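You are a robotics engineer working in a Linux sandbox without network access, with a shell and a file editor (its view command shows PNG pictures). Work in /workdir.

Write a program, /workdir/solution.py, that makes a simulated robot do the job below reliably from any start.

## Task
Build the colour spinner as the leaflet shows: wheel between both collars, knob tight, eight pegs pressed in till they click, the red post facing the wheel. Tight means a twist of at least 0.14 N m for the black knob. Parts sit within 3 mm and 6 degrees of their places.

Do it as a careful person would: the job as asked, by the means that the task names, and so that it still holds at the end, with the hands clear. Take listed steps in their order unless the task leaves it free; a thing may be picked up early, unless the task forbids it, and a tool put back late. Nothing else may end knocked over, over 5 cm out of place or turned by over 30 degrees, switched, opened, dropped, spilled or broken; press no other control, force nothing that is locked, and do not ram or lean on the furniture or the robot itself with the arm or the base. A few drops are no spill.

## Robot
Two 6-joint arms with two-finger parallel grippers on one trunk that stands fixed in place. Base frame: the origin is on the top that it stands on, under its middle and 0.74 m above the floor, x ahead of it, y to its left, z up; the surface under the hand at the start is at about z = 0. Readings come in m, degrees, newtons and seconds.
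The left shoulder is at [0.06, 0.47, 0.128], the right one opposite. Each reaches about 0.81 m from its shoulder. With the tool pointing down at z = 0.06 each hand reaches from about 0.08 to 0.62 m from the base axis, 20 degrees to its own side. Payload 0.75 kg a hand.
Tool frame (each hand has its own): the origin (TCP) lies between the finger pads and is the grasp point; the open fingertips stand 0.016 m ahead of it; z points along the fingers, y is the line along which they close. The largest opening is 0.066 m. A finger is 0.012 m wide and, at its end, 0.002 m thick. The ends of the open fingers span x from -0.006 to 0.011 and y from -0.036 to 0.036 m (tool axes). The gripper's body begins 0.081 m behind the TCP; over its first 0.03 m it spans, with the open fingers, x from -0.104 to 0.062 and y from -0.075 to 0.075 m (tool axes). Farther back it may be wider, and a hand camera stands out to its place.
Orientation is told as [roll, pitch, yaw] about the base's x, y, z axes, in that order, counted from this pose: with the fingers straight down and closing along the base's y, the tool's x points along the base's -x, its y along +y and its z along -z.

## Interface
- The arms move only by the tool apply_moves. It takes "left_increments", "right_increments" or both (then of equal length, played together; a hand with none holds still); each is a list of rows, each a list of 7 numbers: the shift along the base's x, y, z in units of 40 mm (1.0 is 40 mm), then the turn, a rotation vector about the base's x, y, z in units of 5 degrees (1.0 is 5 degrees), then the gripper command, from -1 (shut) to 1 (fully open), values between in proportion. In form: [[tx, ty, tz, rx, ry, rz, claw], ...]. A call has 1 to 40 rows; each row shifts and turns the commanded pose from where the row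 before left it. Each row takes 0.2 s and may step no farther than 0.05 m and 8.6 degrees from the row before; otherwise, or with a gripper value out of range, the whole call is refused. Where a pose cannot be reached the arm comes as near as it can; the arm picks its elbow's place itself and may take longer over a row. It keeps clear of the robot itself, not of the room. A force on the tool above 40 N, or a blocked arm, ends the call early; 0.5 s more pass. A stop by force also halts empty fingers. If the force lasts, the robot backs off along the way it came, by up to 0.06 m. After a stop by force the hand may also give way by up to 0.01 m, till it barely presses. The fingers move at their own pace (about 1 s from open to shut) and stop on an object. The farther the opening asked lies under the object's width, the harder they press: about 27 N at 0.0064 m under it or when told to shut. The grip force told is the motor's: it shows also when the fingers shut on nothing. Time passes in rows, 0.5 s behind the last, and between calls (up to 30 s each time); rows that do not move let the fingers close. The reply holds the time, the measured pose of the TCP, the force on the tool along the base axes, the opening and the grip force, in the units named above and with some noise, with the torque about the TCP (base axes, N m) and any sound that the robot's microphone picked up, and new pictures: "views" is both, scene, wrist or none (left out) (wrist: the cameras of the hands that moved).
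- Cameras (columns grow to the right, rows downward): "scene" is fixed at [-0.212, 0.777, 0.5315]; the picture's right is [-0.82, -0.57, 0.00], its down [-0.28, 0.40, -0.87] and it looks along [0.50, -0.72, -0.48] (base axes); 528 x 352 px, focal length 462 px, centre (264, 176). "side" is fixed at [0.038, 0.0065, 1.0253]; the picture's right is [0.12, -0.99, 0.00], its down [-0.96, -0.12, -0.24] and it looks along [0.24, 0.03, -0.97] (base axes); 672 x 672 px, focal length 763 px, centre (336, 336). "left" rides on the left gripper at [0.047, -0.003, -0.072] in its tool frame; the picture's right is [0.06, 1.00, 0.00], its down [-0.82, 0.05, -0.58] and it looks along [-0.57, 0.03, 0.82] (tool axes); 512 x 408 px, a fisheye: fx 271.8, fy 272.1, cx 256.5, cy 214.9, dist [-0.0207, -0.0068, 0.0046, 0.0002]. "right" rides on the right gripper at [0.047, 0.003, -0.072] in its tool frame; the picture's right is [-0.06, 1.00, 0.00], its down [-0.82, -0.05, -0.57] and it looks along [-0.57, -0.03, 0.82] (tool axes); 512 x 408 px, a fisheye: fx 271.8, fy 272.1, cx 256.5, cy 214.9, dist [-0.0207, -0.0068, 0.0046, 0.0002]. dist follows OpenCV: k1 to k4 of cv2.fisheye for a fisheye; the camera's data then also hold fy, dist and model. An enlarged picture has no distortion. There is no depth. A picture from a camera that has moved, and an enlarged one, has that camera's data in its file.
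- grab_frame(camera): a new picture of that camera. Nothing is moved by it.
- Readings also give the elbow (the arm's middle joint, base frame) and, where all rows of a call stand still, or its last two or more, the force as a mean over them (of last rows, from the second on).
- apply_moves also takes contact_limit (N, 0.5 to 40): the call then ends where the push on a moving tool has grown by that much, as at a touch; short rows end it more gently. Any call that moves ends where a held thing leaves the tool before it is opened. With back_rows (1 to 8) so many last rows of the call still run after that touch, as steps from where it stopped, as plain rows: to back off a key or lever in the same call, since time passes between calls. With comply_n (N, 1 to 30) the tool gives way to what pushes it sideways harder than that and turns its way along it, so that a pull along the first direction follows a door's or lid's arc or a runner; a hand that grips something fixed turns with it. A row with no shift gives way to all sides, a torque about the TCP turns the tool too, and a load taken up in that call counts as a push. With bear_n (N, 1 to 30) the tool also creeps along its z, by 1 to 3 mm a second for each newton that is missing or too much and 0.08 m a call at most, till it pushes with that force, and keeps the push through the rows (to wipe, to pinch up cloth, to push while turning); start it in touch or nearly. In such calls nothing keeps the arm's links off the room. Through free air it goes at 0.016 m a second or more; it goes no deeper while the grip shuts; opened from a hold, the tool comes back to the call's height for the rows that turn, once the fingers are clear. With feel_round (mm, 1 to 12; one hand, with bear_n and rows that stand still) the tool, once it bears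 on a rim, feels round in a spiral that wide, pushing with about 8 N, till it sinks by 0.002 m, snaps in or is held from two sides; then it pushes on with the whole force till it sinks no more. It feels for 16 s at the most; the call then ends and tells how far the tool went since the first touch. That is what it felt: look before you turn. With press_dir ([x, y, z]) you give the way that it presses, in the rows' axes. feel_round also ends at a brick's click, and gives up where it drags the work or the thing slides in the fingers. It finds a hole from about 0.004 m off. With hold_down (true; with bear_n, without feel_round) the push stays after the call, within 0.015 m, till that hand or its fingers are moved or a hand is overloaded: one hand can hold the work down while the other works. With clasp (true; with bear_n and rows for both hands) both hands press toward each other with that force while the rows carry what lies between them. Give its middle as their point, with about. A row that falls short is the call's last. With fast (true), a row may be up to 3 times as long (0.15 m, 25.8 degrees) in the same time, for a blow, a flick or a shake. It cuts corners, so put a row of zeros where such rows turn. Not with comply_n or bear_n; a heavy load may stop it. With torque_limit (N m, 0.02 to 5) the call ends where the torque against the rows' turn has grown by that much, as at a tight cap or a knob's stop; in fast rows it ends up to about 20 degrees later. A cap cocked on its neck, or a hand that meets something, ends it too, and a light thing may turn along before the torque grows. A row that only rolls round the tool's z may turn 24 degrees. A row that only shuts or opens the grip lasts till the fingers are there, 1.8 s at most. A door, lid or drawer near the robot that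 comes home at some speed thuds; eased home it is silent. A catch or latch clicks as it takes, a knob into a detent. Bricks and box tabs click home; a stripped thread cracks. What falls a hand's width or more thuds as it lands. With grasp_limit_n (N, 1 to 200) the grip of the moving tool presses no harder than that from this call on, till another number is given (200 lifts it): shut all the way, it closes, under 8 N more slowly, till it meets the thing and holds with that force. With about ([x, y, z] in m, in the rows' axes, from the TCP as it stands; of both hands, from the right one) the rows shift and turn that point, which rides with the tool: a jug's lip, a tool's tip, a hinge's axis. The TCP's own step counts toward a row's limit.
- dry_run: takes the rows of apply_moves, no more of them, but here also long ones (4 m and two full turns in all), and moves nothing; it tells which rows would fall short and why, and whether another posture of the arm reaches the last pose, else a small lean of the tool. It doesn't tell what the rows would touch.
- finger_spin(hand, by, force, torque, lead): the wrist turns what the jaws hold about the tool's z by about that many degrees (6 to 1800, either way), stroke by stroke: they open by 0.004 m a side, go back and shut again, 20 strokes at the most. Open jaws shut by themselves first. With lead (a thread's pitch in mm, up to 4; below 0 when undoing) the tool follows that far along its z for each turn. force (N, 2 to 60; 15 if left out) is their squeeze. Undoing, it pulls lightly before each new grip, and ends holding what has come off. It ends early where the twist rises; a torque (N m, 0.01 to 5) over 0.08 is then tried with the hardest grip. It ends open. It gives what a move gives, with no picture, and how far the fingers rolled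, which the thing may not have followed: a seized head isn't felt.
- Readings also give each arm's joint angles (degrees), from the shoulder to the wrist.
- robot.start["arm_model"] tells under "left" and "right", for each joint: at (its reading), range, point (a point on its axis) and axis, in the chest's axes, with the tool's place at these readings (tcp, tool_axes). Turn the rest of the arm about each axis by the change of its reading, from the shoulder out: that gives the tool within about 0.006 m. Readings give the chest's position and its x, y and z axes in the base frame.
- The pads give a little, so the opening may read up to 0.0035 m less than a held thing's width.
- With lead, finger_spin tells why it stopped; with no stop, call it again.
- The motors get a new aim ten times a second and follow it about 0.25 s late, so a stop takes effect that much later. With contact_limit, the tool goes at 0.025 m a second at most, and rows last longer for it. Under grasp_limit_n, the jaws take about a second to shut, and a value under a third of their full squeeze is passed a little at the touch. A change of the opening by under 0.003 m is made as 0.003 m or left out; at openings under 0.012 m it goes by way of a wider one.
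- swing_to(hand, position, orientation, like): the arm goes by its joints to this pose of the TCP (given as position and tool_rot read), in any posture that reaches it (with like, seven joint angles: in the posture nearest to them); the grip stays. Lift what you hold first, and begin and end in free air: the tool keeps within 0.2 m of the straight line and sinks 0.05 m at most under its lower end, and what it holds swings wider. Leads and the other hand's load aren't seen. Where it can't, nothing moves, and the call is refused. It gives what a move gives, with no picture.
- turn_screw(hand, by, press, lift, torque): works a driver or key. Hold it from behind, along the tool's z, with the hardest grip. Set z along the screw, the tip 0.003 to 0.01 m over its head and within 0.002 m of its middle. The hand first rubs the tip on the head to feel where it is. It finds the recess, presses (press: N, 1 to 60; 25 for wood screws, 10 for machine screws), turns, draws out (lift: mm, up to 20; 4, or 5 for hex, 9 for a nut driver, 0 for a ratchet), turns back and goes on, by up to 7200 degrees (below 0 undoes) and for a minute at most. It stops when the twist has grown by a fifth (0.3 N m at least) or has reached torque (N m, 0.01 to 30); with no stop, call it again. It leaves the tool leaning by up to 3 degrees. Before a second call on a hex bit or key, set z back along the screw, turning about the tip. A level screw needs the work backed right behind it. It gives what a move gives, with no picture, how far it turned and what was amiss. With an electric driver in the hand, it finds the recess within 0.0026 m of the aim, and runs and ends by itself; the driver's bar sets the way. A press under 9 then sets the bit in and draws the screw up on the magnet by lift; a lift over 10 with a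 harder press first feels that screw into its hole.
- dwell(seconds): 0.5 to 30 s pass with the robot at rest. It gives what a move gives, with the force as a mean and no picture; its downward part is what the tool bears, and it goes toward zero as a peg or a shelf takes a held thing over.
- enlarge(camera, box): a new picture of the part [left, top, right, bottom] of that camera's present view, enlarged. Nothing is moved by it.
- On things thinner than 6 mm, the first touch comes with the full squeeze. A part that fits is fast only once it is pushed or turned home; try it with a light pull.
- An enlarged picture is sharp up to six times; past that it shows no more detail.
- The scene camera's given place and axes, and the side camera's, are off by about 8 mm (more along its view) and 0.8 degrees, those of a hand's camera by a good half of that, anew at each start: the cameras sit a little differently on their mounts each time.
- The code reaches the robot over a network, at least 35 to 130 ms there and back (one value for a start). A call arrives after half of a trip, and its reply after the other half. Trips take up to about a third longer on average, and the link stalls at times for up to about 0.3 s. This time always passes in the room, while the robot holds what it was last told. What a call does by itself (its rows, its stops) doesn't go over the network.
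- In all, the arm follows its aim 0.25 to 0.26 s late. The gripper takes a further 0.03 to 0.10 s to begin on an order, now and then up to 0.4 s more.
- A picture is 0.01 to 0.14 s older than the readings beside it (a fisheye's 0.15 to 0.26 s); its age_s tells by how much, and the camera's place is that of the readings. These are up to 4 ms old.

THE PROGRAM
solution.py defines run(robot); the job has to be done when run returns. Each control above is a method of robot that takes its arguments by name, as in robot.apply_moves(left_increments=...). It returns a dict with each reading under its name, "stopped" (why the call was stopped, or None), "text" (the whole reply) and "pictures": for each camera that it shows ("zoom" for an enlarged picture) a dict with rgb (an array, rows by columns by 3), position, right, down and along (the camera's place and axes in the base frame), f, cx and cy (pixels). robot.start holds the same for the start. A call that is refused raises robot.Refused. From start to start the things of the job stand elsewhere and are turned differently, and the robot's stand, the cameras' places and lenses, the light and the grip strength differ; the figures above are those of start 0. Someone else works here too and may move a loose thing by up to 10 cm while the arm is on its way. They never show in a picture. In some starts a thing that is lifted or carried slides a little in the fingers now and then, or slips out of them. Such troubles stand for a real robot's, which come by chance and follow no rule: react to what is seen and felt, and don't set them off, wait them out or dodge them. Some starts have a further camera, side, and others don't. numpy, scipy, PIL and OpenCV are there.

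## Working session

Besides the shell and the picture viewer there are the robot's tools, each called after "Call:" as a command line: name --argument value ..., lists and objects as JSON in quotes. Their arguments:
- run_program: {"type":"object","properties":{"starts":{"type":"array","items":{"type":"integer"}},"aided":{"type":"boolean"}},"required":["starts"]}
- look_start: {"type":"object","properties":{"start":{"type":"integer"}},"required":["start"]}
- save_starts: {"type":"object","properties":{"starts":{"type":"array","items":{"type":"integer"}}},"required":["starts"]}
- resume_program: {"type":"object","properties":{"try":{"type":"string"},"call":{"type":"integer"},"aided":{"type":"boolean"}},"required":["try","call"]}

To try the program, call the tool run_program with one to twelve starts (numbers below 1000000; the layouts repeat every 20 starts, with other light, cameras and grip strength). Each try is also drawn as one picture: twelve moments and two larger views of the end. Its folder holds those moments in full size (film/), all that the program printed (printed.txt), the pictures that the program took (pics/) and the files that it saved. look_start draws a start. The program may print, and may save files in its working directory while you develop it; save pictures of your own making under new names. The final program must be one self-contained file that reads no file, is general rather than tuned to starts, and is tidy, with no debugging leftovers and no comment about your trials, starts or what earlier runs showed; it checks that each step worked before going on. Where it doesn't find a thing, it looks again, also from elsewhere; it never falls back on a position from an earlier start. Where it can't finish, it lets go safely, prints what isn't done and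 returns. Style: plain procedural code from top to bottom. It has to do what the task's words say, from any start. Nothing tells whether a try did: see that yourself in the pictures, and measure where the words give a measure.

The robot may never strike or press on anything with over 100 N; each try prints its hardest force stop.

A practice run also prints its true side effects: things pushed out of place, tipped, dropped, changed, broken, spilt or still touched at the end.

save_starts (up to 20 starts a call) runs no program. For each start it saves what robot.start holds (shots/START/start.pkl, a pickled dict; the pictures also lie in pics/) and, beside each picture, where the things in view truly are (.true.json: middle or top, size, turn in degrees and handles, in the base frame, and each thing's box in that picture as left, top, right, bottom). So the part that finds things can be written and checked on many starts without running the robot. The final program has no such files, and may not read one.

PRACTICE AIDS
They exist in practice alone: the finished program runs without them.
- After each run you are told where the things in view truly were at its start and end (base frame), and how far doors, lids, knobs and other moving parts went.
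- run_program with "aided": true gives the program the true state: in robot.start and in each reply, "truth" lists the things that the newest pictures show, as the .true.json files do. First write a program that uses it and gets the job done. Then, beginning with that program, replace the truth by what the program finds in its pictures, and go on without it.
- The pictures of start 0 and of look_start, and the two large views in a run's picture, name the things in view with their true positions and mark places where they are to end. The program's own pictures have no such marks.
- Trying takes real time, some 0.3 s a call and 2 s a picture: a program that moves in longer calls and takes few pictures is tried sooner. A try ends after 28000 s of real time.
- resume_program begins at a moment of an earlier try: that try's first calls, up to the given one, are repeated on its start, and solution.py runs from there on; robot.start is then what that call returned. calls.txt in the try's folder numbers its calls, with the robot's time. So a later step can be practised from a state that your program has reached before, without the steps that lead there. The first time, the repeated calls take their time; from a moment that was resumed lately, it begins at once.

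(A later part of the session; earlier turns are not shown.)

```bash
cd /workdir && L() { grep -av "^  move" runs/024_start$1/log.txt; }; echo ---13; L 13 | sed -n '/CHECK 13 /,$p' | cut -c1-170 | head -42; echo ---15; L 15 | sed -n '/CHECK 13 /,$p' | cut -c1-170 | head -24; echo ---18;  L 18 | sed -n '/CHECK 3 /,$p' | grep -av "spot peg\|spot post\|spot knob" | cut -c1-170 | head -50
```

```text
---13
CHECK 13 call 413
SHOT 162 left
see base 0.96 129 [ 0.3 -0.9  0. ] [-0.  -0.   0.3] at [286.2 116.9   0.1] -91.4 err [ 0.5 -0.5  0.2 -1.1  0.7 -2.4]
   seated post [-0.   0.  -0.1] 0.00 0.00
SHOT 163 right
see board 1.00 231 [ 0.3 -0.3 -0.1] [0. 0. 0.] at [ 288.1 -132.9    0.2] -90.0 err [-0.3 -0.  -0.1  0.6  0.9  4.4]
SHOT 164 left
see base 0.95 117 [ 0.2  0.1 -0.1] [0.  0.  0.2] at [286.4 116.7   0.1] -91.3 err [ 0.5 -0.5  0.2 -1.1  0.7 -2.4]
SHOT 165 right
   spot post [336.4 -47.9  52.4] [ 0. -0.  1.] 3 0.60 col 0.77
PICK post right lean 5 spin 0 yaw 3 merit 0.91 
SHOT 166 right
see board 0.77 95 [ 0.2 -0.2 -0. ] [ 0.  0. -0.] at [ 287.8 -133.2    0.2] -90.0 err [-0.3 -0.  -0.1  0.6  0.9  4.4]
   refit post [336.5 -46.7  14.4] [ 0. -0.  1.] 0.52
TROUBLE the post is not where it was
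SHOT 167 left
see base 0.96 128 [-0.  -0.2 -0. ] [-0. -0. -0.] at [286.2 116.8   0.1] -91.3 err [ 0.5 -0.5  0.2 -1.1  0.7 -2.4]
   seated post [-0.1 -0.3  0.4] 0.00 0.00
SHOT 168 right
see board 1.00 231 [-0.4  0.1 -0.1] [0.  0.  0.1] at [ 288.  -132.8    0.2] -90.0 err [-0.3 -0.  -0.1  0.6  0.9  4.4]
SHOT 169 left
see base 0.94 114 [-0.1  0.3  0. ] [0. 0. 0.] at [286.5 116.8   0.1] -91.3 err [ 0.5 -0.5  0.2 -1.1  0.7 -2.4]
SHOT 170 right
   spot post [337.2 -47.3  52.4] [ 0. -0.  1.] 2 0.46 col 0.81
SHOT 171 right
   spot post [337.8 -46.8  52.5] [ 0. -0.  1.] 2 0.61 col 0.96
PICK post right lean 5 spin 0 yaw 2 merit 0.91 
SHOT 172 right
see board 0.74 92 [ 0.1  0.4 -0. ] [-0.  0. -0.] at [ 288.3 -132.9    0.2] -90.0 err [-0.3 -0.  -0.1  0.6  0.9  4.4]
   refit post [336.8 -46.3  14.4] [ 0. -0.  1.] 0.43
TROUBLE the post is not where it was
SHOT 173 left
see base 0.99 133 [ 0.  -0.2  0. ] [-0. -0. -0.] at [286.3 116.8   0.1] -91.3 err [ 0.5 -0.5  0.2 -1.1  0.7 -2.4]
   seated post [ 0.1 -0.2  0.2] 0.00 0.00
SHOT 174 right
see board 0.99 230 [-0.2 -0.2 -0.1] [ 0. -0.  0.] at [ 288.1 -132.6    0.2] -90.0 err [-0.3 -0.  -0.1  0.6  0.9  4.4]
SHOT 175 left
see base 0.93 111 [0.  0.2 0. ] [0.  0.  0.1] at [286.5 116.8   0.1] -91.3 err [ 0.5 -0.5  0.2 -1.1  0.7 -2.4]
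SHOT 176 right
   spot post [336.9 -47.8  52.4] [ 0. -0.  1.] -86 0.52 col 0.52
SHOT 177 right
   spot post [338.  -47.1  52.5] [ 0. -0.  1.] 3 0.64 col 0.96
---15
CHECK 13 call 390
SHOT 164 left
see base 0.93 141 [0.5 0.2 0.1] [-0.  0.  0.] at [298.5 126.   -0.2] -96.9 err [-0.5 -0.5  0.1 -0.  -2.1 -1.5]
   seated post [ 0.1 -0.7  1. ] 0.39 0.00
SHOT 165 right
see board 0.99 232 [-0.3 -0.5 -0.2] [ 0.  0. -0.] at [ 292.  -136.4    0.7] -87.6 err [-0.6 -0.1 -0.3 -0.   1.  -0.9]
   spot post [336.8 -45.5  52.9] [-0. -0.  1.] -178 0.45 col 0.21
SHOT 166 left
see base 0.89 133 [-0.3  0.   0.1] [-0.  0. -0.] at [298.5 126.2  -0.2] -96.9 err [-0.5 -0.5  0.1 -0.  -2.1 -1.5]
SHOT 167 right
   spot post [377.2 -41.2   6.9] [1.  0.1 0. ] 96 0.64 col 0.58
PICK post right lean 95 spin 270 yaw 6 merit 0.44 relay
SHOT 168 right
   refit post [339.2 -47.9   7. ] [1. 0. 0.] 0.00
TROUBLE the post is not where it was
SHOT 169 left
see base 0.92 131 [ 0.3 -0.   0.1] [-0.  0. -0.] at [298.5 126.   -0.2] -96.9 err [-0.5 -0.5  0.1 -0.  -2.1 -1.5]
   seated post [-0.3 -0.6  0.8] 0.50 0.00
SHOT 170 right
see board 0.99 231 [ 0.1 -0.1 -0.1] [ 0.  -0.   0.1] at [ 291.9 -136.5    0.7] -87.6 err [-0.6 -0.1 -0.3 -0.   1.  -0.9]
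SHOT 171 left
see base 0.91 138 [-0.3 -0.2 -0. ] [-0.  0.  0.] at [298.3 126.3  -0.2] -96.9 err [-0.5 -0.5  0.1 -0.  -2.1 -1.5]
SHOT 172 right
   spot post [377.8 -40.7   7. ] [1.  0.1 0. ] 96 0.62 col 0.58
---18
CHECK 3 call 67
SHOT 37 right
see wheel 0.93 236 [-0.3 -0.1 -0.5] [-0.1 -0.   0.4] at [328.  166.5  35.8] -17.5 err [ 0.4  0.3 -0.5 -2.9  2.2 -4.5]
sectors [ 1.  -0.3 -0.1 -0.2  0.1 -0.1 -0.2 -0.3]
   seated collar [ 0.1 -0.3 -1.1] 0.31 0.00
SHOT 38 right
see board 0.91 241 [-0.2 -0.1 -0. ] [-0.   0.  -0.2] at [ 286.7 -136.4   -0.1] -90.3 err [ 0.4  0.3 -0.5 -2.9  2.2 -4.5]
   spot collar [275.2 -12.5  11.9] [-1.   0.3  0. ] 165 0.84 col 0.62
SHOT 39 left
see base 0.88 110 [-0.   0.1  0. ] [-0.  0.  0.] at [327.5 151.5   0.3] -92.4 err [-1.7 -0.   0.3  2.4 -2.3 -1. ]
   spot collar [276.5  -9.2  11.9] [-0.9  0.3  0. ] 162 0.76 col 1.00
SHOT 40 right
   spot collar [279.  -13.8  11.9] [ 1.  -0.1  0. ] -5 0.66 col 0.67
SHOT 41 right
SHOT 42 left
   spot collar [277.   -9.3  12. ] [-1.   0.3  0. ] 164 0.89 col 1.00
SHOT 43 left
SHOT 44 right
SHOT 45 right
SHOT 46 left
SHOT 47 left
TROUBLE no loose collar is to be found within reach
SHOT 48 right
see wheel 0.93 238 [0.1 0.2 0.2] [-0. -0.  0.] at [328.2 166.7  35.9] -17.5 err [ 0.4  0.3 -0.5 -2.9  2.2 -4.5]
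sectors [ 1.  -0.3 -0.1 -0.2  0.1 -0.1 -0.2 -0.3]
   seated collar [ 0.2 -0.4 -0.9] 0.33 0.00
SHOT 49 right
see board 0.69 166 [ 0.3 -0.2 -0.1] [-0. -0. -0.] at [ 286.5 -136.6   -0.2] -90.4 err [ 0.4  0.3 -0.5 -2.9  2.2 -4.5]
   spot collar [274.9 -12.7  11.9] [-1.   0.2  0. ] 167 0.79 col 0.62
SHOT 50 left
see base 0.90 113 [ 0.3 -0.1  0.1] [-0. -0.  0.] at [327.5 151.4   0.2] -92.4 err [-1.7 -0.   0.3  2.4 -2.3 -1. ]
   spot collar [276.7  -9.6  11.9] [-0.9  0.3  0. ] 162 0.83 col 1.00
SHOT 51 right
   spot collar [278.6 -14.   11.9] [ 1.  -0.1  0. ] -6 0.64 col 0.67
SHOT 52 right
   spot collar [278.8 -18.8  11.9] [-0.2 -1.   0. ] -103 0.48 col 0.25
SHOT 53 left
   spot collar [276.4  -8.9  11.9] [-0.9  0.3  0. ] 162 0.90 col 1.00
SHOT 54 left
SHOT 55 right
SHOT 56 right
SHOT 57 left
SHOT 58 left
TROUBLE no loose collar is to be found within reach
SHOT 59 right
see wheel 0.93 237 [ 0.  -0.3 -0. ] [-0.1  0.  -0.1] at [328.  166.1  35.9] -17.6 err [ 0.4  0.3 -0.5 -2.9  2.2 -4.5]
sectors [ 1.  -0.3 -0.1 -0.2  0.1 -0.1 -0.2 -0.3]
   seated collar [ 0.2 -0.5 -1.3] 0.31 0.00
SHOT 60 right
see board 0.90 238 [-0.  -0.2  0. ] [-0. -0.  0.] at [ 286.4 -136.6   -0.2] -90.4 err [ 0.4  0.3 -0.5 -2.9  2.2 -4.5]
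```

```bash
cd /workdir; ls; wc -l src/*; cat build.sh
```

```text
__pycache__
build.sh
dev.py
devhead.py
ds.py
ed.py
explib.py
fake.py
fit0.py
kin.py
layouts.pkl
mont.py
off.py
pegstat.py
pics
plot.py
runs
shots
show.py
solution.py
src
src_v023
start0
t1.py
t10.py
t11.py
t12.py
t13.py
t14.py
t15.py
t16.py
t17.py
t18.py
t19.py
t2.py
t20.py
t21.py
t22.py
t23.py
t24.py
t25.py
t26.py
t27.py
t28.py
t29.py
t3.py
t30.py
t31.py
t32.py
t33.py
t34.py
t35.py
t36.py
t37.py
t37.txt
t4.py
t5.py
t6.py
t7.py
t8.py
t9.py
v
x1.py
x2.py
x3.py
x4.py
x5.py
x6.py
x7.py
x8.py
x9.py
xhead.py
  113 src/a_geometry.py
  158 src/b_edges.py
  142 src/c_shapes.py
  166 src/d_motion.py
  133 src/e_seeing.py
  151 src/f_parts.py
  521 src/g_hands.py
  316 src/h_steps.py
 1700 total
#!/bin/bash
# build.sh extra.py [state.pkl]: development build with logging
cd /workdir; cat src/a_*.py devhead.py src/[b-z]_*.py $1 > solution.py
if [ -n "$2" ]; then echo "STATE = '$(base64 -w0 $2)'" >> solution.py; else echo "STATE = None" >> solution.py; fi
python3 -m py_compile solution.py
```

```bash
cd /workdir; cat src/a_geometry.py src/b_edges.py src/c_shapes.py
```

```text
"""Builds the colour spinner: collar, wheel, collar, knob, eight pegs, red post.

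Lengths are in metres and angles in radians; a pose is a 4 x 4 matrix.
"""
import cv2
import numpy as np
from scipy.spatial.transform import Rotation

DEG = np.pi / 180
UP = np.array([0.0, 0.0, 1.0])
inv = np.linalg.inv
norm = np.linalg.norm


# ---------------------------------------------------------------- poses

def pose(shift=(0, 0, 0), turn=(0, 0, 0)):
    """The pose with this position and this rotation vector."""
    result = np.eye(4)
    result[:3, :3] = cv2.Rodrigues(np.array(turn, float))[0]
    result[:3, 3] = shift
    return result


def flat(x, y, z=0.0, yaw=0.0):
    """The pose of something that stands upright."""
    return pose((x, y, z), (0, 0, yaw))


def twist(six):
    return pose(six[:3], six[3:])


def untwist(frame):
    return np.r_[frame[:3, 3], Rotation.from_matrix(frame[:3, :3]).as_rotvec()]


def carry(frame, points):
    return np.asarray(points, float) @ frame[:3, :3].T + frame[:3, 3]


def raised(frame, height):
    return flat(0, 0, height) @ frame


def upright(frame):
    return frame[2, 2] > 0.9


def covariance(spreads, axes=np.eye(4)):
    """The covariance of a twist that has these spreads along and about the axes of a pose."""
    turn = np.kron(np.eye(2), axes[:3, :3])
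    return turn @ np.diag(np.square(spreads)) @ turn.T


def heading(vector):
    return np.arctan2(vector[1], vector[0])


def wrap(angle, period=2 * np.pi):
    return (angle + period / 2) % period - period / 2


def unit(vectors):
    return vectors / (norm(vectors, axis=-1, keepdims=True) + 1e-12)


# ---------------------------------------------------------------- the arms' geometry

SHOULDER = {'left': np.array([0.06, 0.47, 0.128]), 'right': np.array([0.06, -0.47, 0.128])}
UPPER_ARM, ELBOW_OFFSET, FOREARM, HAND = 0.3, 0.05955, 0.3, 0.1997
FLANGE = pose((HAND, 0, 0), (0, 90 * DEG, 0))
FINGERS_DOWN = pose(turn=(0, np.pi, 0))


def grasp_pose(point, yaw, lean=0.0, pad=(0.004, 0, 0.016)):
    """The tool's pose with its fingertips at a point, leaning so that they point along `yaw`."""
    return flat(*point, yaw) @ pose(turn=(0, -lean, 0)) @ FINGERS_DOWN @ inv(pose(pad))


def facing(tool):
    """The yaw of a tool's pose, as grasp_pose takes it."""
    return heading(tool[:, 1]) - 90 * DEG


def forward(side, q):
    """The tool's pose at these joint angles."""
    return (pose(SHOULDER[side], (0, 0, q[0])) @ pose(turn=(0, q[1], 0))
            @ pose((ELBOW_OFFSET, 0, UPPER_ARM), (0, q[2] - 90 * DEG, 0))
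            @ pose((FOREARM, 0, 0), (q[3], 0, 0)) @ pose(turn=(0, q[4], 0))
            @ pose(turn=(q[5], 0, 0)) @ FLANGE)


def wrist_offset(side, tool):
    return tool[:3, 3] - HAND * tool[:3, 2] - SHOULDER[side]


def joints(side, tool):
    """The joint angles, elbow up, that bring the tool to this pose."""
    wrist = wrist_offset(side, tool)
    upper, span = np.hypot(UPPER_ARM, ELBOW_OFFSET), norm(wrist)
    crook = np.arctan2(ELBOW_OFFSET, UPPER_ARM)
    lift = np.arccos(np.clip((upper**2 + span**2 - FOREARM**2) / (2 * upper * span), -1, 1))
    bend = np.arccos(np.clip((span**2 - upper**2 - FOREARM**2) / (2 * upper * FOREARM), -1, 1))
    q = [heading(wrist), np.arccos(wrist[2] / span) - lift - crook, bend + crook]
    rest = inv(flat(0, 0, 0, q[0]) @ pose(turn=(0, q[1] + q[2] - 90 * DEG, 0))) @ tool @ inv(FLANGE)
    return np.r_[q, np.arctan2(rest[1, 0], -rest[2, 0]), np.arccos(np.clip(rest[0, 0], -1, 1)),
                 np.arctan2(rest[0, 1], rest[0, 2])]


def tool_reading(reply, side):
    turn = Rotation.from_euler('xyz', reply[side + '_tool_rot'], degrees=True).as_rotvec()
    return pose(reply[side + '_position'], turn) @ FINGERS_DOWN


# ---------------------------------------------------------------- pictures and edges

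def prepared(picture):
    """A picture with its camera's told pose and the colour layers that the searches use."""
    shot = dict(picture)
    shot['told'] = np.eye(4)
    shot['told'][:3, :3] = Rotation.from_matrix(
        np.array([picture['right'], picture['down'], picture['along']]).T).as_matrix()
    shot['told'][:3, 3] = picture['position']
    rgb = picture['rgb'].astype(np.float32)
    shot['plain'] = rgb * np.float32(100 / np.percentile(rgb[:200, 100:400], 75))
    red, green, blue = np.log(cv2.GaussianBlur(shot['plain'], (0, 0), 1) + 6).transpose(2, 0, 1)
    shot['tints'] = np.dstack([blue - red, red + blue - 2 * green, green])
    rows, columns = np.indices(red.shape)
    shot['free'] = np.hypot(columns - shot['cx'], rows - shot['cy']) < 284
    return shot


def project(shot, points):
    """Pixels of points that are given in the fisheye camera's frame."""
    radius = np.hypot(points[:, 0], points[:, 1]) + 1e-12
    angle = np.arctan2(radius, points[:, 2])
    scale = angle * np.polyval([*shot['dist'][::-1], 1], angle**2) / radius
    return points[:, :2] * scale[:, None] * [shot['f'], shot['fy']] + [shot['cx'], shot['cy']]


def sample(image, pixels):
    pixels = pixels.astype(np.float32)
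    return cv2.remap(image, pixels[..., 0], pixels[..., 1], cv2.INTER_LINEAR,
                     borderMode=cv2.BORDER_REPLICATE)


def in_view(shot, pixels):
    """Which pixels lie in the picture and are not covered by the fingers."""
    height, width = shot['free'].shape
    column, row = np.moveaxis(np.round(pixels).astype(int), -1, 0)
    inside = (column > 2) & (row > 2) & (column < width - 3) & (row < height - 3)
    return inside & shot['free'][np.clip(row, 0, height - 1), np.clip(column, 0, width - 1)]


def find_edges(shot, pixels, normals, reach, tint):
    """How far along each normal the nearest strong edge lies, and its strength.

    Wide searches go by the step in the tints; where `tint` is given, only by steps of that kind.
    """
    wide = reach > 3
    pitch = max(0.5, reach / 8)
    steps = np.arange(-reach / pitch - 4, reach / pitch + 4.1) * pitch
    along = normals[:, ::-1] * [-1, 1]
    profiles = sum(sample(shot['tints' if wide else 'plain'],
                          (pixels + k * 2 * pitch * along)[:, None] + steps[:, None] * normals[:, None])
                   for k in (-1, 0, 1)) / 3
    rise = (profiles[:, :-4] + profiles[:, 1:-3] - profiles[:, 3:-1] - profiles[:, 4:]) / 2
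    if not wide:
        strength = norm(rise, axis=2)
    elif tint is None:
        strength = norm(rise * [100, 100, 60], axis=2)
    else:
        strength = np.clip(rise @ tint, 0, None) * 100
    steps, index = steps[2:-2], np.arange(len(pixels))
    best = np.argmax(strength * np.exp(-0.5 * (steps / reach)**2), axis=1)
    for _ in range(3):
        best = np.clip(best, 1, len(steps) - 2)
        best += np.argmax([strength[index, best + k] for k in (-1, 0, 1)], axis=0) - 1
    peaked = (best > 0) & (best < len(steps) - 1)
    best = np.clip(best, 1, len(steps) - 2)
    before, peak, after = (strength[index, best + k] for k in (-1, 0, 1))
    fraction = 0.5 * (before - after) / np.minimum(before - 2 * peak + after, -1e-6)
    return steps[best] + pitch * np.clip(fraction, -1, 1), peak * peaked


def fit_outline(shot, outline, seen, doubt, reaches, tint=None, start=None):
    """Moves a thing's outline onto the picture's edges.

    `seen` is the thing's expected pose in the camera's frame and `doubt` the covariance of that
    pose, as a twist in the thing's own frame. Returns the twist that fits, its covariance, the
    share of the outline in view that lies on an edge, and how many points do.
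    """
    shift = np.zeros(6) if start is None else np.array(start, float)
    prior = inv(doubt)
    for reach in reaches:
        frame = seen @ twist(shift)
        points, tangents = outline(inv(frame)[:3, 3])
        pixels = project(shot, carry(frame, points))
        normals = unit(project(shot, carry(frame, points + 1e-4 * tangents)) - pixels)[:, ::-1] * [-1, 1]
        offsets, strength = find_edges(shot, pixels, normals, reach, tint)
        visible = in_view(shot, pixels) & in_view(shot, pixels + offsets[:, None] * normals)
        trust = visible * np.clip((strength - 4) / 12, 0, 1)
        slopes = np.stack([((project(shot, carry(seen @ twist(shift + step), points)) - pixels)
                            * normals).sum(1) / 1e-5 for step in 1e-5 * np.eye(6)], axis=1)
        change = np.zeros(6)
        for width in np.array([4, 2, 1.4, 1, 1]) * max(0.35, reach / 6):
            weights = trust / (1 + ((offsets - slopes @ change) / width)**2) / (3 * width)**2
            information = prior + slopes.T @ (weights[:, None] * slopes)
            change = np.linalg.solve(information, slopes.T @ (weights * offsets) - prior @ shift)
        shift += change
    hits = (trust > 0.25) & (abs(offsets - slopes @ change) < 0.9)
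    DEBUG and DEBUG(shot, seen @ twist(shift), points, visible, hits)  #DEV
    return shift, inv(information), hits.sum() / max(visible.sum(), 1), hits.sum()


def line(start, end, count):
    start, end = np.array(start, float), np.array(end, float)
    shares = (np.arange(count) + 0.5) / count
    return start + shares[:, None] * (end - start), np.tile(unit(end - start), (count, 1))


def circle(centre, radius, count, first=0.0, last=2 * np.pi):
    angles = first + (last - first) * (np.arange(count) + 0.5) / count
    cos, sin, zero = np.cos(angles), np.sin(angles), np.zeros(count)
    return centre + radius * np.c_[cos, sin, zero], np.c_[-sin, cos, zero]


def rectangle(centre, length, width, count):
    corners = centre + np.array([[1, 1, 0], [-1, 1, 0], [-1, -1, 0], [1, -1, 0]]) * [length, width, 0] / 2
    return joined([line(corners[k - 1], corners[k], count) for k in range(4)])


def joined(outlines):
    return tuple(np.vstack(column) for column in zip(*outlines))


def lathe(*profile, sides=36):
    """Points on a round body, from pairs of height and radius."""
    return np.vstack([circle((0, 0, height), radius, sides)[0] for height, radius in profile])


def block(length, width, bottom, top):
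    return np.array([[x * length / 2, y * width / 2, z] for x in (-1, 1) for y in (-1, 1) for z in (bottom, top)])


def silhouette(body, eye, count):
    """The outline of a convex body as seen from the eye, anticlockwise."""
    rays = body - eye
    ahead = unit(rays.mean(0))
    across = unit(np.cross(ahead, [0.3, 0.5, 0.1]))
    plane = rays @ np.c_[np.cross(ahead, across), across] / (rays @ ahead)[:, None]
    first = cv2.convexHull(np.float32(plane * 1000), returnPoints=False)[:, 0]
    second = np.roll(first, -1)
    lengths = norm(plane[second] - plane[first], axis=1)
    marks = (np.arange(count) + 0.5) / count * lengths.sum()
    k = np.searchsorted(np.cumsum(lengths), marks)
    edges = body[second[k]] - body[first[k]]
    return body[second[k]] - ((np.cumsum(lengths)[k] - marks) / lengths[k])[:, None] * edges, unit(edges)


def silhouettes(bodies, eye, count):
    """The outline of several convex bodies together."""
    outlines, kept = [silhouette(body, eye, count) for body in bodies], []
    for points, tangents in outlines:
        outside = np.ones(count, bool)
        for rim, way in outlines:
            if rim is not points:
                outside &= ((points - eye) @ unit(np.cross(rim - eye, way)).T).max(1) > 0.0003
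        kept.append((points[outside], tangents[outside]))
    return joined(kept)


# ---------------------------------------------------------------- shapes
# Each thing's frame lies in the middle of the face that it stands on, with z up.

BOARD_SIZE, BOARD_TOP = (0.22, 0.17), 0.014
PEG_PLACES = [np.array([x, y, BOARD_TOP]) for x in (0.0675, 0.0225, -0.0225, -0.0675) for y in (-0.058, -0.010)]
POST_PLACE = np.array([-0.087, 0.050, BOARD_TOP])

BASE_SIZE, BASE_TOP = (0.23, 0.19), 0.024
SPINDLE = np.array([-0.015, 0, 0])
SOCKET = np.array([0.093, 0, BASE_TOP])
STUD_TIP = 0.091

WHEEL_RADIUS, DISC, HUB_RADIUS, HUB_TOP = 0.085, 0.0105, 0.016, 0.032
HOLE_RING, HOLE_RADIUS, SECTOR_RADIUS = 0.0693, 0.00345, 0.063
SECTORS = np.array([(40, 80, 190), (215, 210, 205), (45, 135, 65), (215, 115, 40),
                    (115, 55, 160), (45, 45, 45), (175, 35, 35), (215, 180, 35)], float)
TRAY_FLOOR = 0.006

PEG_BODY = lathe((0, 0.0065), (0.0175, 0.0065), (0.0188, 0.0056), (0.0196, 0.0035), (0.02, 0.0005))
STUD = lathe((0.079, 0.005), (0.080, 0.005), (0.090, 0.0027), (0.091, 0.0017)) + SPINDLE

# A finger's edges at no opening: along the inner face, across the tip, along the back.
FINGER = np.array([[-22.9, 6.2, -45], [-0.6, 0, 16], [7.4, 0, 16], [9.2, 1.86, 16], [14.3, 13.4, -10]]) / 1000


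def finger_outline(opening):
    edges = []
    for sign in (-1, 1):
        root, low, high, corner, back = (FINGER + [0, opening / 2, 0]) * [1, sign, 1]
        for start, end, count, trim in ((root, low, 24, 0.05), (low, high, 8, 0.2), (corner, back, 16, 0.08)):
            points, tangents = line(start + trim * (end - start), end - trim * (end - start), count)
            edges.append((points, -sign * tangents))
    return joined(edges)


def finger_patches(opening):
    """Polygons in the tool's frame that cover the two fingers as the hand's camera sees them."""
    corners = np.array([[-31, 8, -68], *(FINGER * 1000), [20, 13, -20], [27, 32, -25], [20, 70, -68]]) / 1000
    rim = joined([line(corners[k - 1], corners[k], 12) for k in range(len(corners))])[0]
    return [(rim + [0, opening / 2, 0]) * [1, sign, 1] for sign in (-1, 1)]


def board_outline(eye):
    return silhouette(block(*BOARD_SIZE, 0, BOARD_TOP), eye, 140)


def board_details(eye):
    return joined([board_outline(eye)] + [circle(place, HOLE_RADIUS, 12) if k in job['bare'] else
                                          silhouette(PEG_BODY + place, eye, 16) for k, place in enumerate(PEG_PLACES)])


def base_outline(eye):
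    return rectangle(BASE_TOP * UP, *BASE_SIZE, 40)


def base_details(eye):
    return joined([base_outline(eye), rectangle(SOCKET, 0.0155, 0.0155, 5), silhouette(STUD, eye, 24)])


def hole(number):
    return np.array([HOLE_RING * np.cos(number * 45 * DEG), HOLE_RING * np.sin(number * 45 * DEG), DISC])


def spokes(aside):
    """The straight borders of the coloured sectors, each shifted sideways by these lengths."""
    return [line(*carry(flat(0, 0, DISC, k * 45 * DEG), [(0.024, shift, 0), (0.061, shift, 0)]), 5)
            for k in range(8) for shift in aside]


WHEEL_ARCS = [circle(DISC * UP, SECTOR_RADIUS, 10, (45 * k + 4) * DEG, (45 * k + 41) * DEG) for k in range(8)]
WHEEL_OUTLINE = joined(WHEEL_ARCS + spokes([0]) + [circle(DISC * UP, WHEEL_RADIUS, 50)])
WHEEL_DETAILS = joined(WHEEL_ARCS + [circle(hole(k), HOLE_RADIUS, 16) for k in range(8)])
WHEEL_DISC = lathe((0, WHEEL_RADIUS), (DISC, WHEEL_RADIUS), sides=72)


def wheel_outline(eye):
    return WHEEL_OUTLINE


def wheel_details(eye):
    return joined([WHEEL_DETAILS, silhouette(WHEEL_DISC, eye, 80)])


def slab_pattern(size, tint):
    """What a rectangle that stands out by this tint looks like from above."""
    def pattern(x, y):
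        depth = np.minimum(size[0] / 2 - abs(x), size[1] / 2 - abs(y))
        return (np.clip(depth / 0.006, -1, 1) * (abs(depth) < 0.018))[..., None] * tint, abs(depth) < 0.018
    return pattern


def wheel_pattern(x, y):
    red, green, blue = np.log(SECTORS[(np.arctan2(y, x) // (45 * DEG)).astype(int) % 8]).transpose(2, 0, 1)
    return (np.dstack([blue - red, red + blue - 2 * green, 0 * red]),
            (np.hypot(x, y) > 0.025) & (np.hypot(x, y) < SECTOR_RADIUS))


TEAL, WALNUT = np.array([1.0, 0, 0]), np.array([0, 2.0, 0])
BIG = {
    'board': dict(pattern=slab_pattern(BOARD_SIZE, TEAL), face=BOARD_TOP, tint=TEAL,
                  outline=board_outline, details=board_details, extent=rectangle(BOARD_TOP * UP, *BOARD_SIZE, 6)[0]),
    'base': dict(pattern=slab_pattern(BASE_SIZE, WALNUT), face=BASE_TOP, tint=WALNUT,
                 outline=base_outline, details=base_details, extent=rectangle(BASE_TOP * UP, *BASE_SIZE, 6)[0]),
    'wheel': dict(pattern=wheel_pattern, face=DISC, tint=None,
                  outline=wheel_outline, details=wheel_details, extent=circle(DISC * UP, WHEEL_RADIUS, 24)[0]),
}


def top_view(shot, height, centre, half, pitch):
    """Where the points of a level square fall in the picture, and the points themselves."""
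    ticks = np.arange(-round(half / pitch), round(half / pitch) + 1) * pitch
    points = np.stack([*np.meshgrid(centre[0] + ticks, centre[1] + ticks),
                       np.full((len(ticks),) * 2, height)], axis=-1)
    return project(shot, carry(inv(camera(shot)), points.reshape(-1, 3))).reshape(len(ticks), -1, 2), points


def search(shot, name, floor, centre, half):
    """The likeliest poses of the board, the base or the wheel near a point, best first."""
    pitch, size = 0.004, 0.172
    pixels, points = top_view(shot, floor + BIG[name]['face'], centre, half + size, pitch)
    valid = np.float32(in_view(shot, pixels))[..., None]
    view = sample(shot['tints'], pixels)
    if name != 'wheel':
        usual = np.median(view[valid[..., 0] > 0], axis=0)
        view = np.clip(view, usual - [0.2, 0.2, 1], usual + [0.8, 0.3, 1]).astype(np.float32)
    filled = cv2.GaussianBlur(view * valid, (0, 0), 4) / (cv2.GaussianBlur(valid, (0, 0), 4)[..., None] + 1e-9)
    view = np.where(valid > 0, view, filled)
    margin = round(size / pitch)
    x, y = np.meshgrid(*[np.arange(-margin, margin + 1) * pitch] * 2)
    yaws, scores = np.arange(0, 360, 6) * DEG, []
    for yaw in yaws:
        values, area = BIG[name]['pattern'](x * np.cos(yaw) + y * np.sin(yaw), y * np.cos(yaw) - x * np.sin(yaw))
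        template = np.float32((values - values[area].mean(0)) * area[..., None])
        scores.append(cv2.matchTemplate(view, template, cv2.TM_CCORR))
    scores, found = np.array(scores), []
    for _ in range(4):
        k, row, column = np.unravel_index(np.argmax(scores), scores.shape)
        found.append(flat(*points[row + margin, column + margin, :2], floor, yaws[k]))
        scores[abs(wrap(yaws - yaws[k])) < 20 * DEG, max(row - 6, 0):row + 7, max(column - 6, 0):column + 7] = -np.inf
    return found
```

```bash
cd /workdir; cat src/d_motion.py src/e_seeing.py
```

```text
# ---------------------------------------------------------------- what the program knows

FULL_OPENING = 0.066
STIFFNESS = np.array([43, 260, 330, 15, 70, 15])  # of the joints, in N m per radian
BLOCKS = {'left': np.arange(0, 12), 'right': np.arange(12, 24),
          'board': np.arange(24, 30), 'base': np.arange(30, 36), 'wheel': np.arange(36, 42)}
ARM_DOUBT = np.r_[np.array([1.5, 0.8, 0.8, 3, 2.2, 3]) * DEG, [0.0006] * 3, [0.3 * DEG] * 3]
FAST, SLOW = 0.03, 0.004  # lengths of a row

job = {}     # the robot, how far the job has got, and the covariance of all that is in doubt
arms = {}    # for each arm its readings, its commanded pose, its calibration and what it holds
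things = {}  # poses of the board, the base and the wheel


class Trouble(Exception):
    """Something did not go as planned."""


def require(condition, otherwise):
    if not condition:
        raise Trouble(otherwise)


def begin(robot):
    job.update(robot=robot, doubt=np.zeros((42, 42)), done=0, mounted=False, snapped=False,
               pegs=[],       # the wheel's holes that have their peg
               bare=set(),    # the board's holes that have none
               loose={kind: [] for kind in ('collar', 'knob', 'peg', 'post')},
               left_at=None)  # where a part was last let go or lost
    things.clear()
    for side in SHOULDER:
        arms[side] = dict(command=tool_reading(robot.start, side), asked=FULL_OPENING, error=np.zeros(12),
                          bias=np.zeros(6), way=np.zeros(6), mount=None, held=None, aim_known=False)
        job['doubt'][np.ix_(BLOCKS[side], BLOCKS[side])] = arm_doubt(side)
    note(robot.start)


def arm_doubt(side):
    """The covariance of an arm's errors: degrees in the joints, yet only millimetres at the tool."""
    doubt, tool = np.diag(ARM_DOUBT**2), grasp_pose((0.33, 0.2 if side == 'left' else -0.2, 0.1), 0)
    slopes = np.array([(true_pose(side, tool, step) - tool)[:3, 3] / 1e-5 for step in 1e-5 * np.eye(12)])
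    return inv(inv(doubt) + slopes @ slopes.T / 0.003**2)


def note(reply):
    """Takes in a reply's readings and sounds."""
    heard = reply['text'].partition('heard:')[2].split('\n')[0]
    job['snapped'] = (job['snapped'] or 'snap' in heard or 'click' in heard) and 'pop' not in heard
    for side, arm in arms.items():
        arm.update(reading=tool_reading(reply, side), opening=reply[side + '_grip_width'],
                   angles=list(reply[side + '_joint angles']))
        arm.update(squeeze=reply[side + '_grip_force'], force=np.array(reply[side + '_contact_force']), moment=np.array(reply[side + '_moment']))  #DEV
    return reply


def true_pose(side, reading=None, error=None):
    """Where the tool truly is: the joints' readings are off by constant angles."""
    reading = arms[side]['reading'] if reading is None else reading
    error = arms[side]['error'] if error is None else error
    return forward(side, joints(side, reading) + error[:6]) @ twist(error[6:])


def wanted_joints(side, tool):
    """The readings of the joints when the tool is truly at this pose."""
    error = arms[side]['error']
    return joints(side, tool @ inv(twist(error[6:]))) - error[:6]


# ---------------------------------------------------------------- moving

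def slack(q):
    """How far gravity pulls each joint off its aim, and how far friction holds it back."""
    elbow = ELBOW_OFFSET * np.cos(q[1]) + UPPER_ARM * np.sin(q[1])
    forearm = FOREARM * np.sin(q[1] + q[2])
    sag = np.array([0, 3.0 * elbow + 2.0 * forearm, 2.1 * forearm, 0, 0, 0])
    return sag * DEG, np.array([0.27, 0.42 + 1.4 * max(elbow, 0), 0.5, 0.17, 0.17, 0.3]) * DEG


def give(side, q, force):
    """How far the joints' aims have to lead for the fingertips to press down with this force."""
    heights = [carry(forward(side, q + step), (0.004, 0, 0.016))[2] for step in 1e-5 * np.eye(7, 6, -1)]
    return -force * (heights[1:] - heights[0]) / 1e-5 / STIFFNESS


def rows_to(side, goal):
    """Rows that take the commanded pose to a goal, in the whole steps that the robot counts in."""
    arm, rows = arms[side], []
    while not rows or count > 1:
        shift = goal[:3, 3] - arm['command'][:3, 3]
        turn = untwist(goal @ inv(arm['command']))[3:] / DEG
        count = int(max(norm(shift) / 0.048, norm(turn) / 8.3)) + 1
        shift, turn = np.round(shift / count, 4), np.round(turn / count, 2)
        place = arm['command'][:3, 3] + shift
        arm['command'] = pose(turn=turn * DEG) @ arm['command']
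        arm['command'][:3, 3] = place
        rows.append([*(shift / 0.04).tolist(), *(turn / 5).tolist(), float(2 * arm['asked'] / FULL_OPENING - 1)])
    return rows


def keep_lead(side):
    """Takes the joints' present lead for granted, so that joints that need not move stay still."""
    arm = arms[side]
    q = joints(side, arm['reading'])
    sag, friction = slack(q)
    arm['bias'] = joints(side, arm['command']) - q + sag - arm['way'] * friction


def lose_aim(side):
    """After a stop or a call that steers by itself, the commanded pose is only roughly known."""
    arms[side].update(command=arms[side]['reading'], aim_known=False)


def regain_aim(side):
    """Sets the commanded pose anew. The hand has to be in free air."""
    arm = arms[side]
    if not arm['aim_known']:
        aim = raised(arm['reading'], 0.01)
        angles = Rotation.from_matrix((aim @ FINGERS_DOWN)[:3, :3]).as_euler('xyz', degrees=True).round(1)
        note(job['robot'].swing_to(hand=side, position=aim[:3, 3].tolist(), orientation=angles.tolist(), like=arm['angles']))
        arm.update(command=aim, aim_known=True)


def move(side, *legs, opening=None, rest=0, push=None, **options):
    """Moves the tool through true poses, each given with the length of its steps.

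    The aims lead the joints by their sag and friction. What is still missing at the end of a
    move through free air is remembered and made up for in the next ones.
    """
    arm = arms[side]
    arm['asked'] = arm['asked'] if opening is None else opening
    q, rows, free = joints(side, arm['reading']), [], push is None
    first = q  #DEV
    for goal, step in legs:
        target = wanted_joints(side, goal)
        origin, start, end = q, forward(side, q)[:3, 3], forward(side, target)[:3, 3]
        count = int(max(norm(end - start), 0.25 * abs(target - q).max()) / step) + 1
        for share in np.arange(1, count + 1) / count:
            between = forward(side, origin + share * (target - origin))
            between[:3, 3] = start + share * (end - start)
            before, q = q, joints(side, between)
            arm['way'] = np.where(abs(q - before) * count > 0.05 * DEG, np.sign(q - before), arm['way'])
            if push:
                arm['way'][1:3] = 1
            sag, friction = slack(q)
            rows += rows_to(side, forward(side, q - sag + arm['way'] * friction + arm['bias'] + give(side, q, push or 0)))
    rows += rows_to(side, arm['command']) * rest
    while rows:
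        part, rows = rows[:40], rows[40:]
        wanted = {key: value for key, value in options.items() if key != 'views' or not rows}
        reply = note(job['robot'].apply_moves(**{side + '_increments': part}, **wanted))
        if reply['stopped']:
            LOG('STOP', reply['stopped'], SOUND(reply))  #DEV
            lose_aim(side)
            require(not free, f'the {side} arm was stopped')
            return reply
    if free and legs and arm['aim_known']:
        if norm((arm['reading'] - forward(side, q))[:3, 3]) > 0.025:
            LOG('SHORT', reply['text'])  #DEV
            lose_aim(side)
            raise Trouble(f'the {side} arm fell short')
        if legs[-1][1] < FAST:
            arm['bias'] += 0.5 * np.clip(q - joints(side, arm['reading']), -DEG, DEG)
    LOG('  move', side[0], reply['clock'], true_pose(side)[:3, 3] * 1000, 'miss', (arm['reading'] - forward(side, q))[:3, 3] * 1000, (joints(side, arm['reading']) - q) / DEG, 'dq', (q - first) / DEG, 'F', arm['force'], 'M', arm['moment'] * 100, 'lead', (joints(side, arm['command']) - joints(side, arm['reading']) + slack(q)[0]) / DEG, 'w', arm['opening'], arm['squeeze'], SOUND(reply))  #DEV
    return reply


# ---------------------------------------------------------------- seeing

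def calibrate_fingers(side, shot):
    """Finds the camera's place on the hand from the fingers in its picture."""
    arm = arms[side]
    seen = inv(shot['told']) @ arm['reading']
    outline = finger_outline(arm['opening'])
    fits = [fit_outline(shot, lambda eye: outline, seen, np.diag([0.005] * 3 + [0.004] * 3)**2,
                        (20, 14, 9, 5, 3, 2), -UP, (x, y, 0, 0, 0, 0))
            for x in (-0.008, -0.003, 0.003, 0.008) for y in (-0.006, 0, 0.006)]
    shift, _, share, _ = max(fits, key=lambda fit: fit[3])
    shot.pop('marks', 0)  #DEV
    LOG('fingers', side, shift[:3] * 1000, share)  #DEV
    if share > 0.88:
        arm['mount'] = inv(seen @ twist(shift))


def camera(shot):
    """Where the camera was when it took this picture."""
    return true_pose(shot['side'], shot['reading']) @ arms[shot['side']]['mount']


def cover(shot, points, margin=3):
    """Marks the polygon with these corners, given in the camera's frame, as hidden."""
    mask = cv2.fillPoly(np.zeros(shot['free'].shape, np.uint8), [np.int32(project(shot, points))], 1)
    shot['free'] = shot['free'] & (cv2.dilate(mask, np.ones((2 * margin + 1,) * 2)) == 0)


def cover_body(shot, points):
    """Marks what a convex body with these points, given in the base frame, hides."""
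    seen = carry(inv(camera(shot)), points)
    cover(shot, seen[cv2.convexHull(np.float32(project(shot, seen)), returnPoints=False)[:, 0]], 2)


def look(side, *legs, opening=None):
    """Moves, lets the arm come to rest and returns its camera's picture."""
    arm = arms[side]
    reply = move(side, *legs, opening=opening, rest=3, views='wrist')
    shot = prepared(reply['pictures'][side])
    KEEP(side, shot)  #DEV
    if arm['mount'] is None:
        calibrate_fingers(side, shot)
        if arm['mount'] is None:
            return None
    shot.update(side=side, reading=arm['reading'])
    for patch in finger_patches(arm['opening']):
        cover(shot, carry(inv(arm['mount']), patch))
    if 'lens' not in arm:
        arm['lens'] = {key: shot[key] for key in ('f', 'fy', 'cx', 'cy', 'dist', 'free')}
    return shot


def visible(shot, points):
    """Which of these points, given in the base frame, the picture shows."""
    return in_view(shot, project(shot, carry(inv(camera(shot)), np.atleast_2d(points))))


def loosen(name, sideways, turn, height=0.0, tilt=0.0):
    """Widens the doubt about a thing's pose."""
    index = BLOCKS[name]
    job['doubt'][index, index] += np.array([sideways, sideways, height, tilt, tilt, turn])**2


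def forget(name):
    """Starts afresh with a thing's pose. A wheel that has been lifted may lie askew."""
    job['doubt'][BLOCKS[name], :] = job['doubt'][:, BLOCKS[name]] = 0
    askew = name == 'wheel' and job['done'] > 0 and not job['mounted']
    loosen(name, 0.01, 4 * DEG, *((0.008, 3 * DEG) if askew else (0.001, 0.15 * DEG)))


def measure(shot, name, guess, reaches):
    """Fits the board, the base or the wheel, and relates the fit to all that is in doubt."""
    side, arm, shape = shot['side'], arms[shot['side']], BIG[name]
    seen = inv(camera(shot)) @ guess
    slopes = np.zeros((6, len(job['doubt'])))
    slopes[:, BLOCKS[name]] = np.eye(6)
    for column, step in zip(BLOCKS[side], 1e-4 * np.eye(12)):
        shifted = true_pose(side, shot['reading'], arm['error'] + step) @ arm['mount']
        slopes[:, column] = untwist(inv(shifted @ seen) @ guess) / 1e-4
    doubt = slopes @ job['doubt'] @ slopes.T + np.diag([0.0003] * 3 + [0.1 * DEG] * 3)**2
    start = fit_outline(shot, shape['outline'], seen, doubt, reaches, shape['tint'])[0]
    shift, left, share, hits = fit_outline(shot, shape['details'], seen, doubt, (4, 3, 2, 2), None, start)
    return dict(guess=guess, shift=shift, doubt=doubt, left=left, slopes=slopes, share=share, hits=hits)


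def adopt(shot, name, fit):
    """Lets a fit correct the thing's pose and the arm's calibration."""
    gain = job['doubt'] @ fit['slopes'].T @ inv(fit['doubt'])
    change = gain @ fit['shift']
    job['doubt'] -= gain @ (fit['doubt'] - fit['left']) @ gain.T
    things[name] = fit['guess']
    for key in things:
        things[key] = things[key] @ twist(change[BLOCKS[key]])
    for side, arm in arms.items():
        arm['error'] = arm['error'] + change[BLOCKS[side]]
    LOG('see', name, '%.2f' % fit['share'], fit['hits'], fit['shift'][:3] * 1000, fit['shift'][3:] / DEG, 'at', things[name][:3, 3] * 1000, '%.1f' % (heading(things[name][:, 0]) / DEG), 'err', arms[shot['side']]['error'][:6] / DEG)  #DEV


def socket_darkness(shot, frame):
    """How much darker the picture is at the base's socket than around it."""
    spots = np.vstack([circle(SOCKET, 0.003, 8)[0], circle(SOCKET, 0.016, 8)[0]])
    pixels = project(shot, carry(inv(camera(shot)) @ frame, spots))
    brightness = sample(shot['tints'], pixels[None])[0, :, 2]
    return (np.median(brightness[8:]) - np.median(brightness[:8])) * in_view(shot, pixels[:8]).all()


def track(shot, name):
    """Looks for a thing where it was last seen."""
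    fit = measure(shot, name, things[name], (9, 5))
    good = fit['share'] > 0.55 and fit['hits'] > 30
    if good:
        adopt(shot, name, fit)
    else:
        LOG('lost', name, fit['share'], fit['hits'])  #DEV
    return good


def discover(shot, name, floor, centre, half):
    """Looks for a thing anywhere near a point."""
    before = job['doubt'].copy()
    forget(name)
    fits = [measure(shot, name, guess, (20, 14, 9, 5)) for guess in search(shot, name, floor, centre, half)]
    if name == 'base':
        fits = [fit for fit in fits if socket_darkness(shot, fit['guess'] @ twist(fit['shift'])) > 0.4]
    fits = [fit for fit in fits if fit['share'] > 0.75 and fit['hits'] > 100]
    if fits:
        adopt(shot, name, max(fits, key=lambda fit: fit['hits']))
    else:
        job['doubt'] = before
        LOG('not found', name)  #DEV
    return bool(fits)
```

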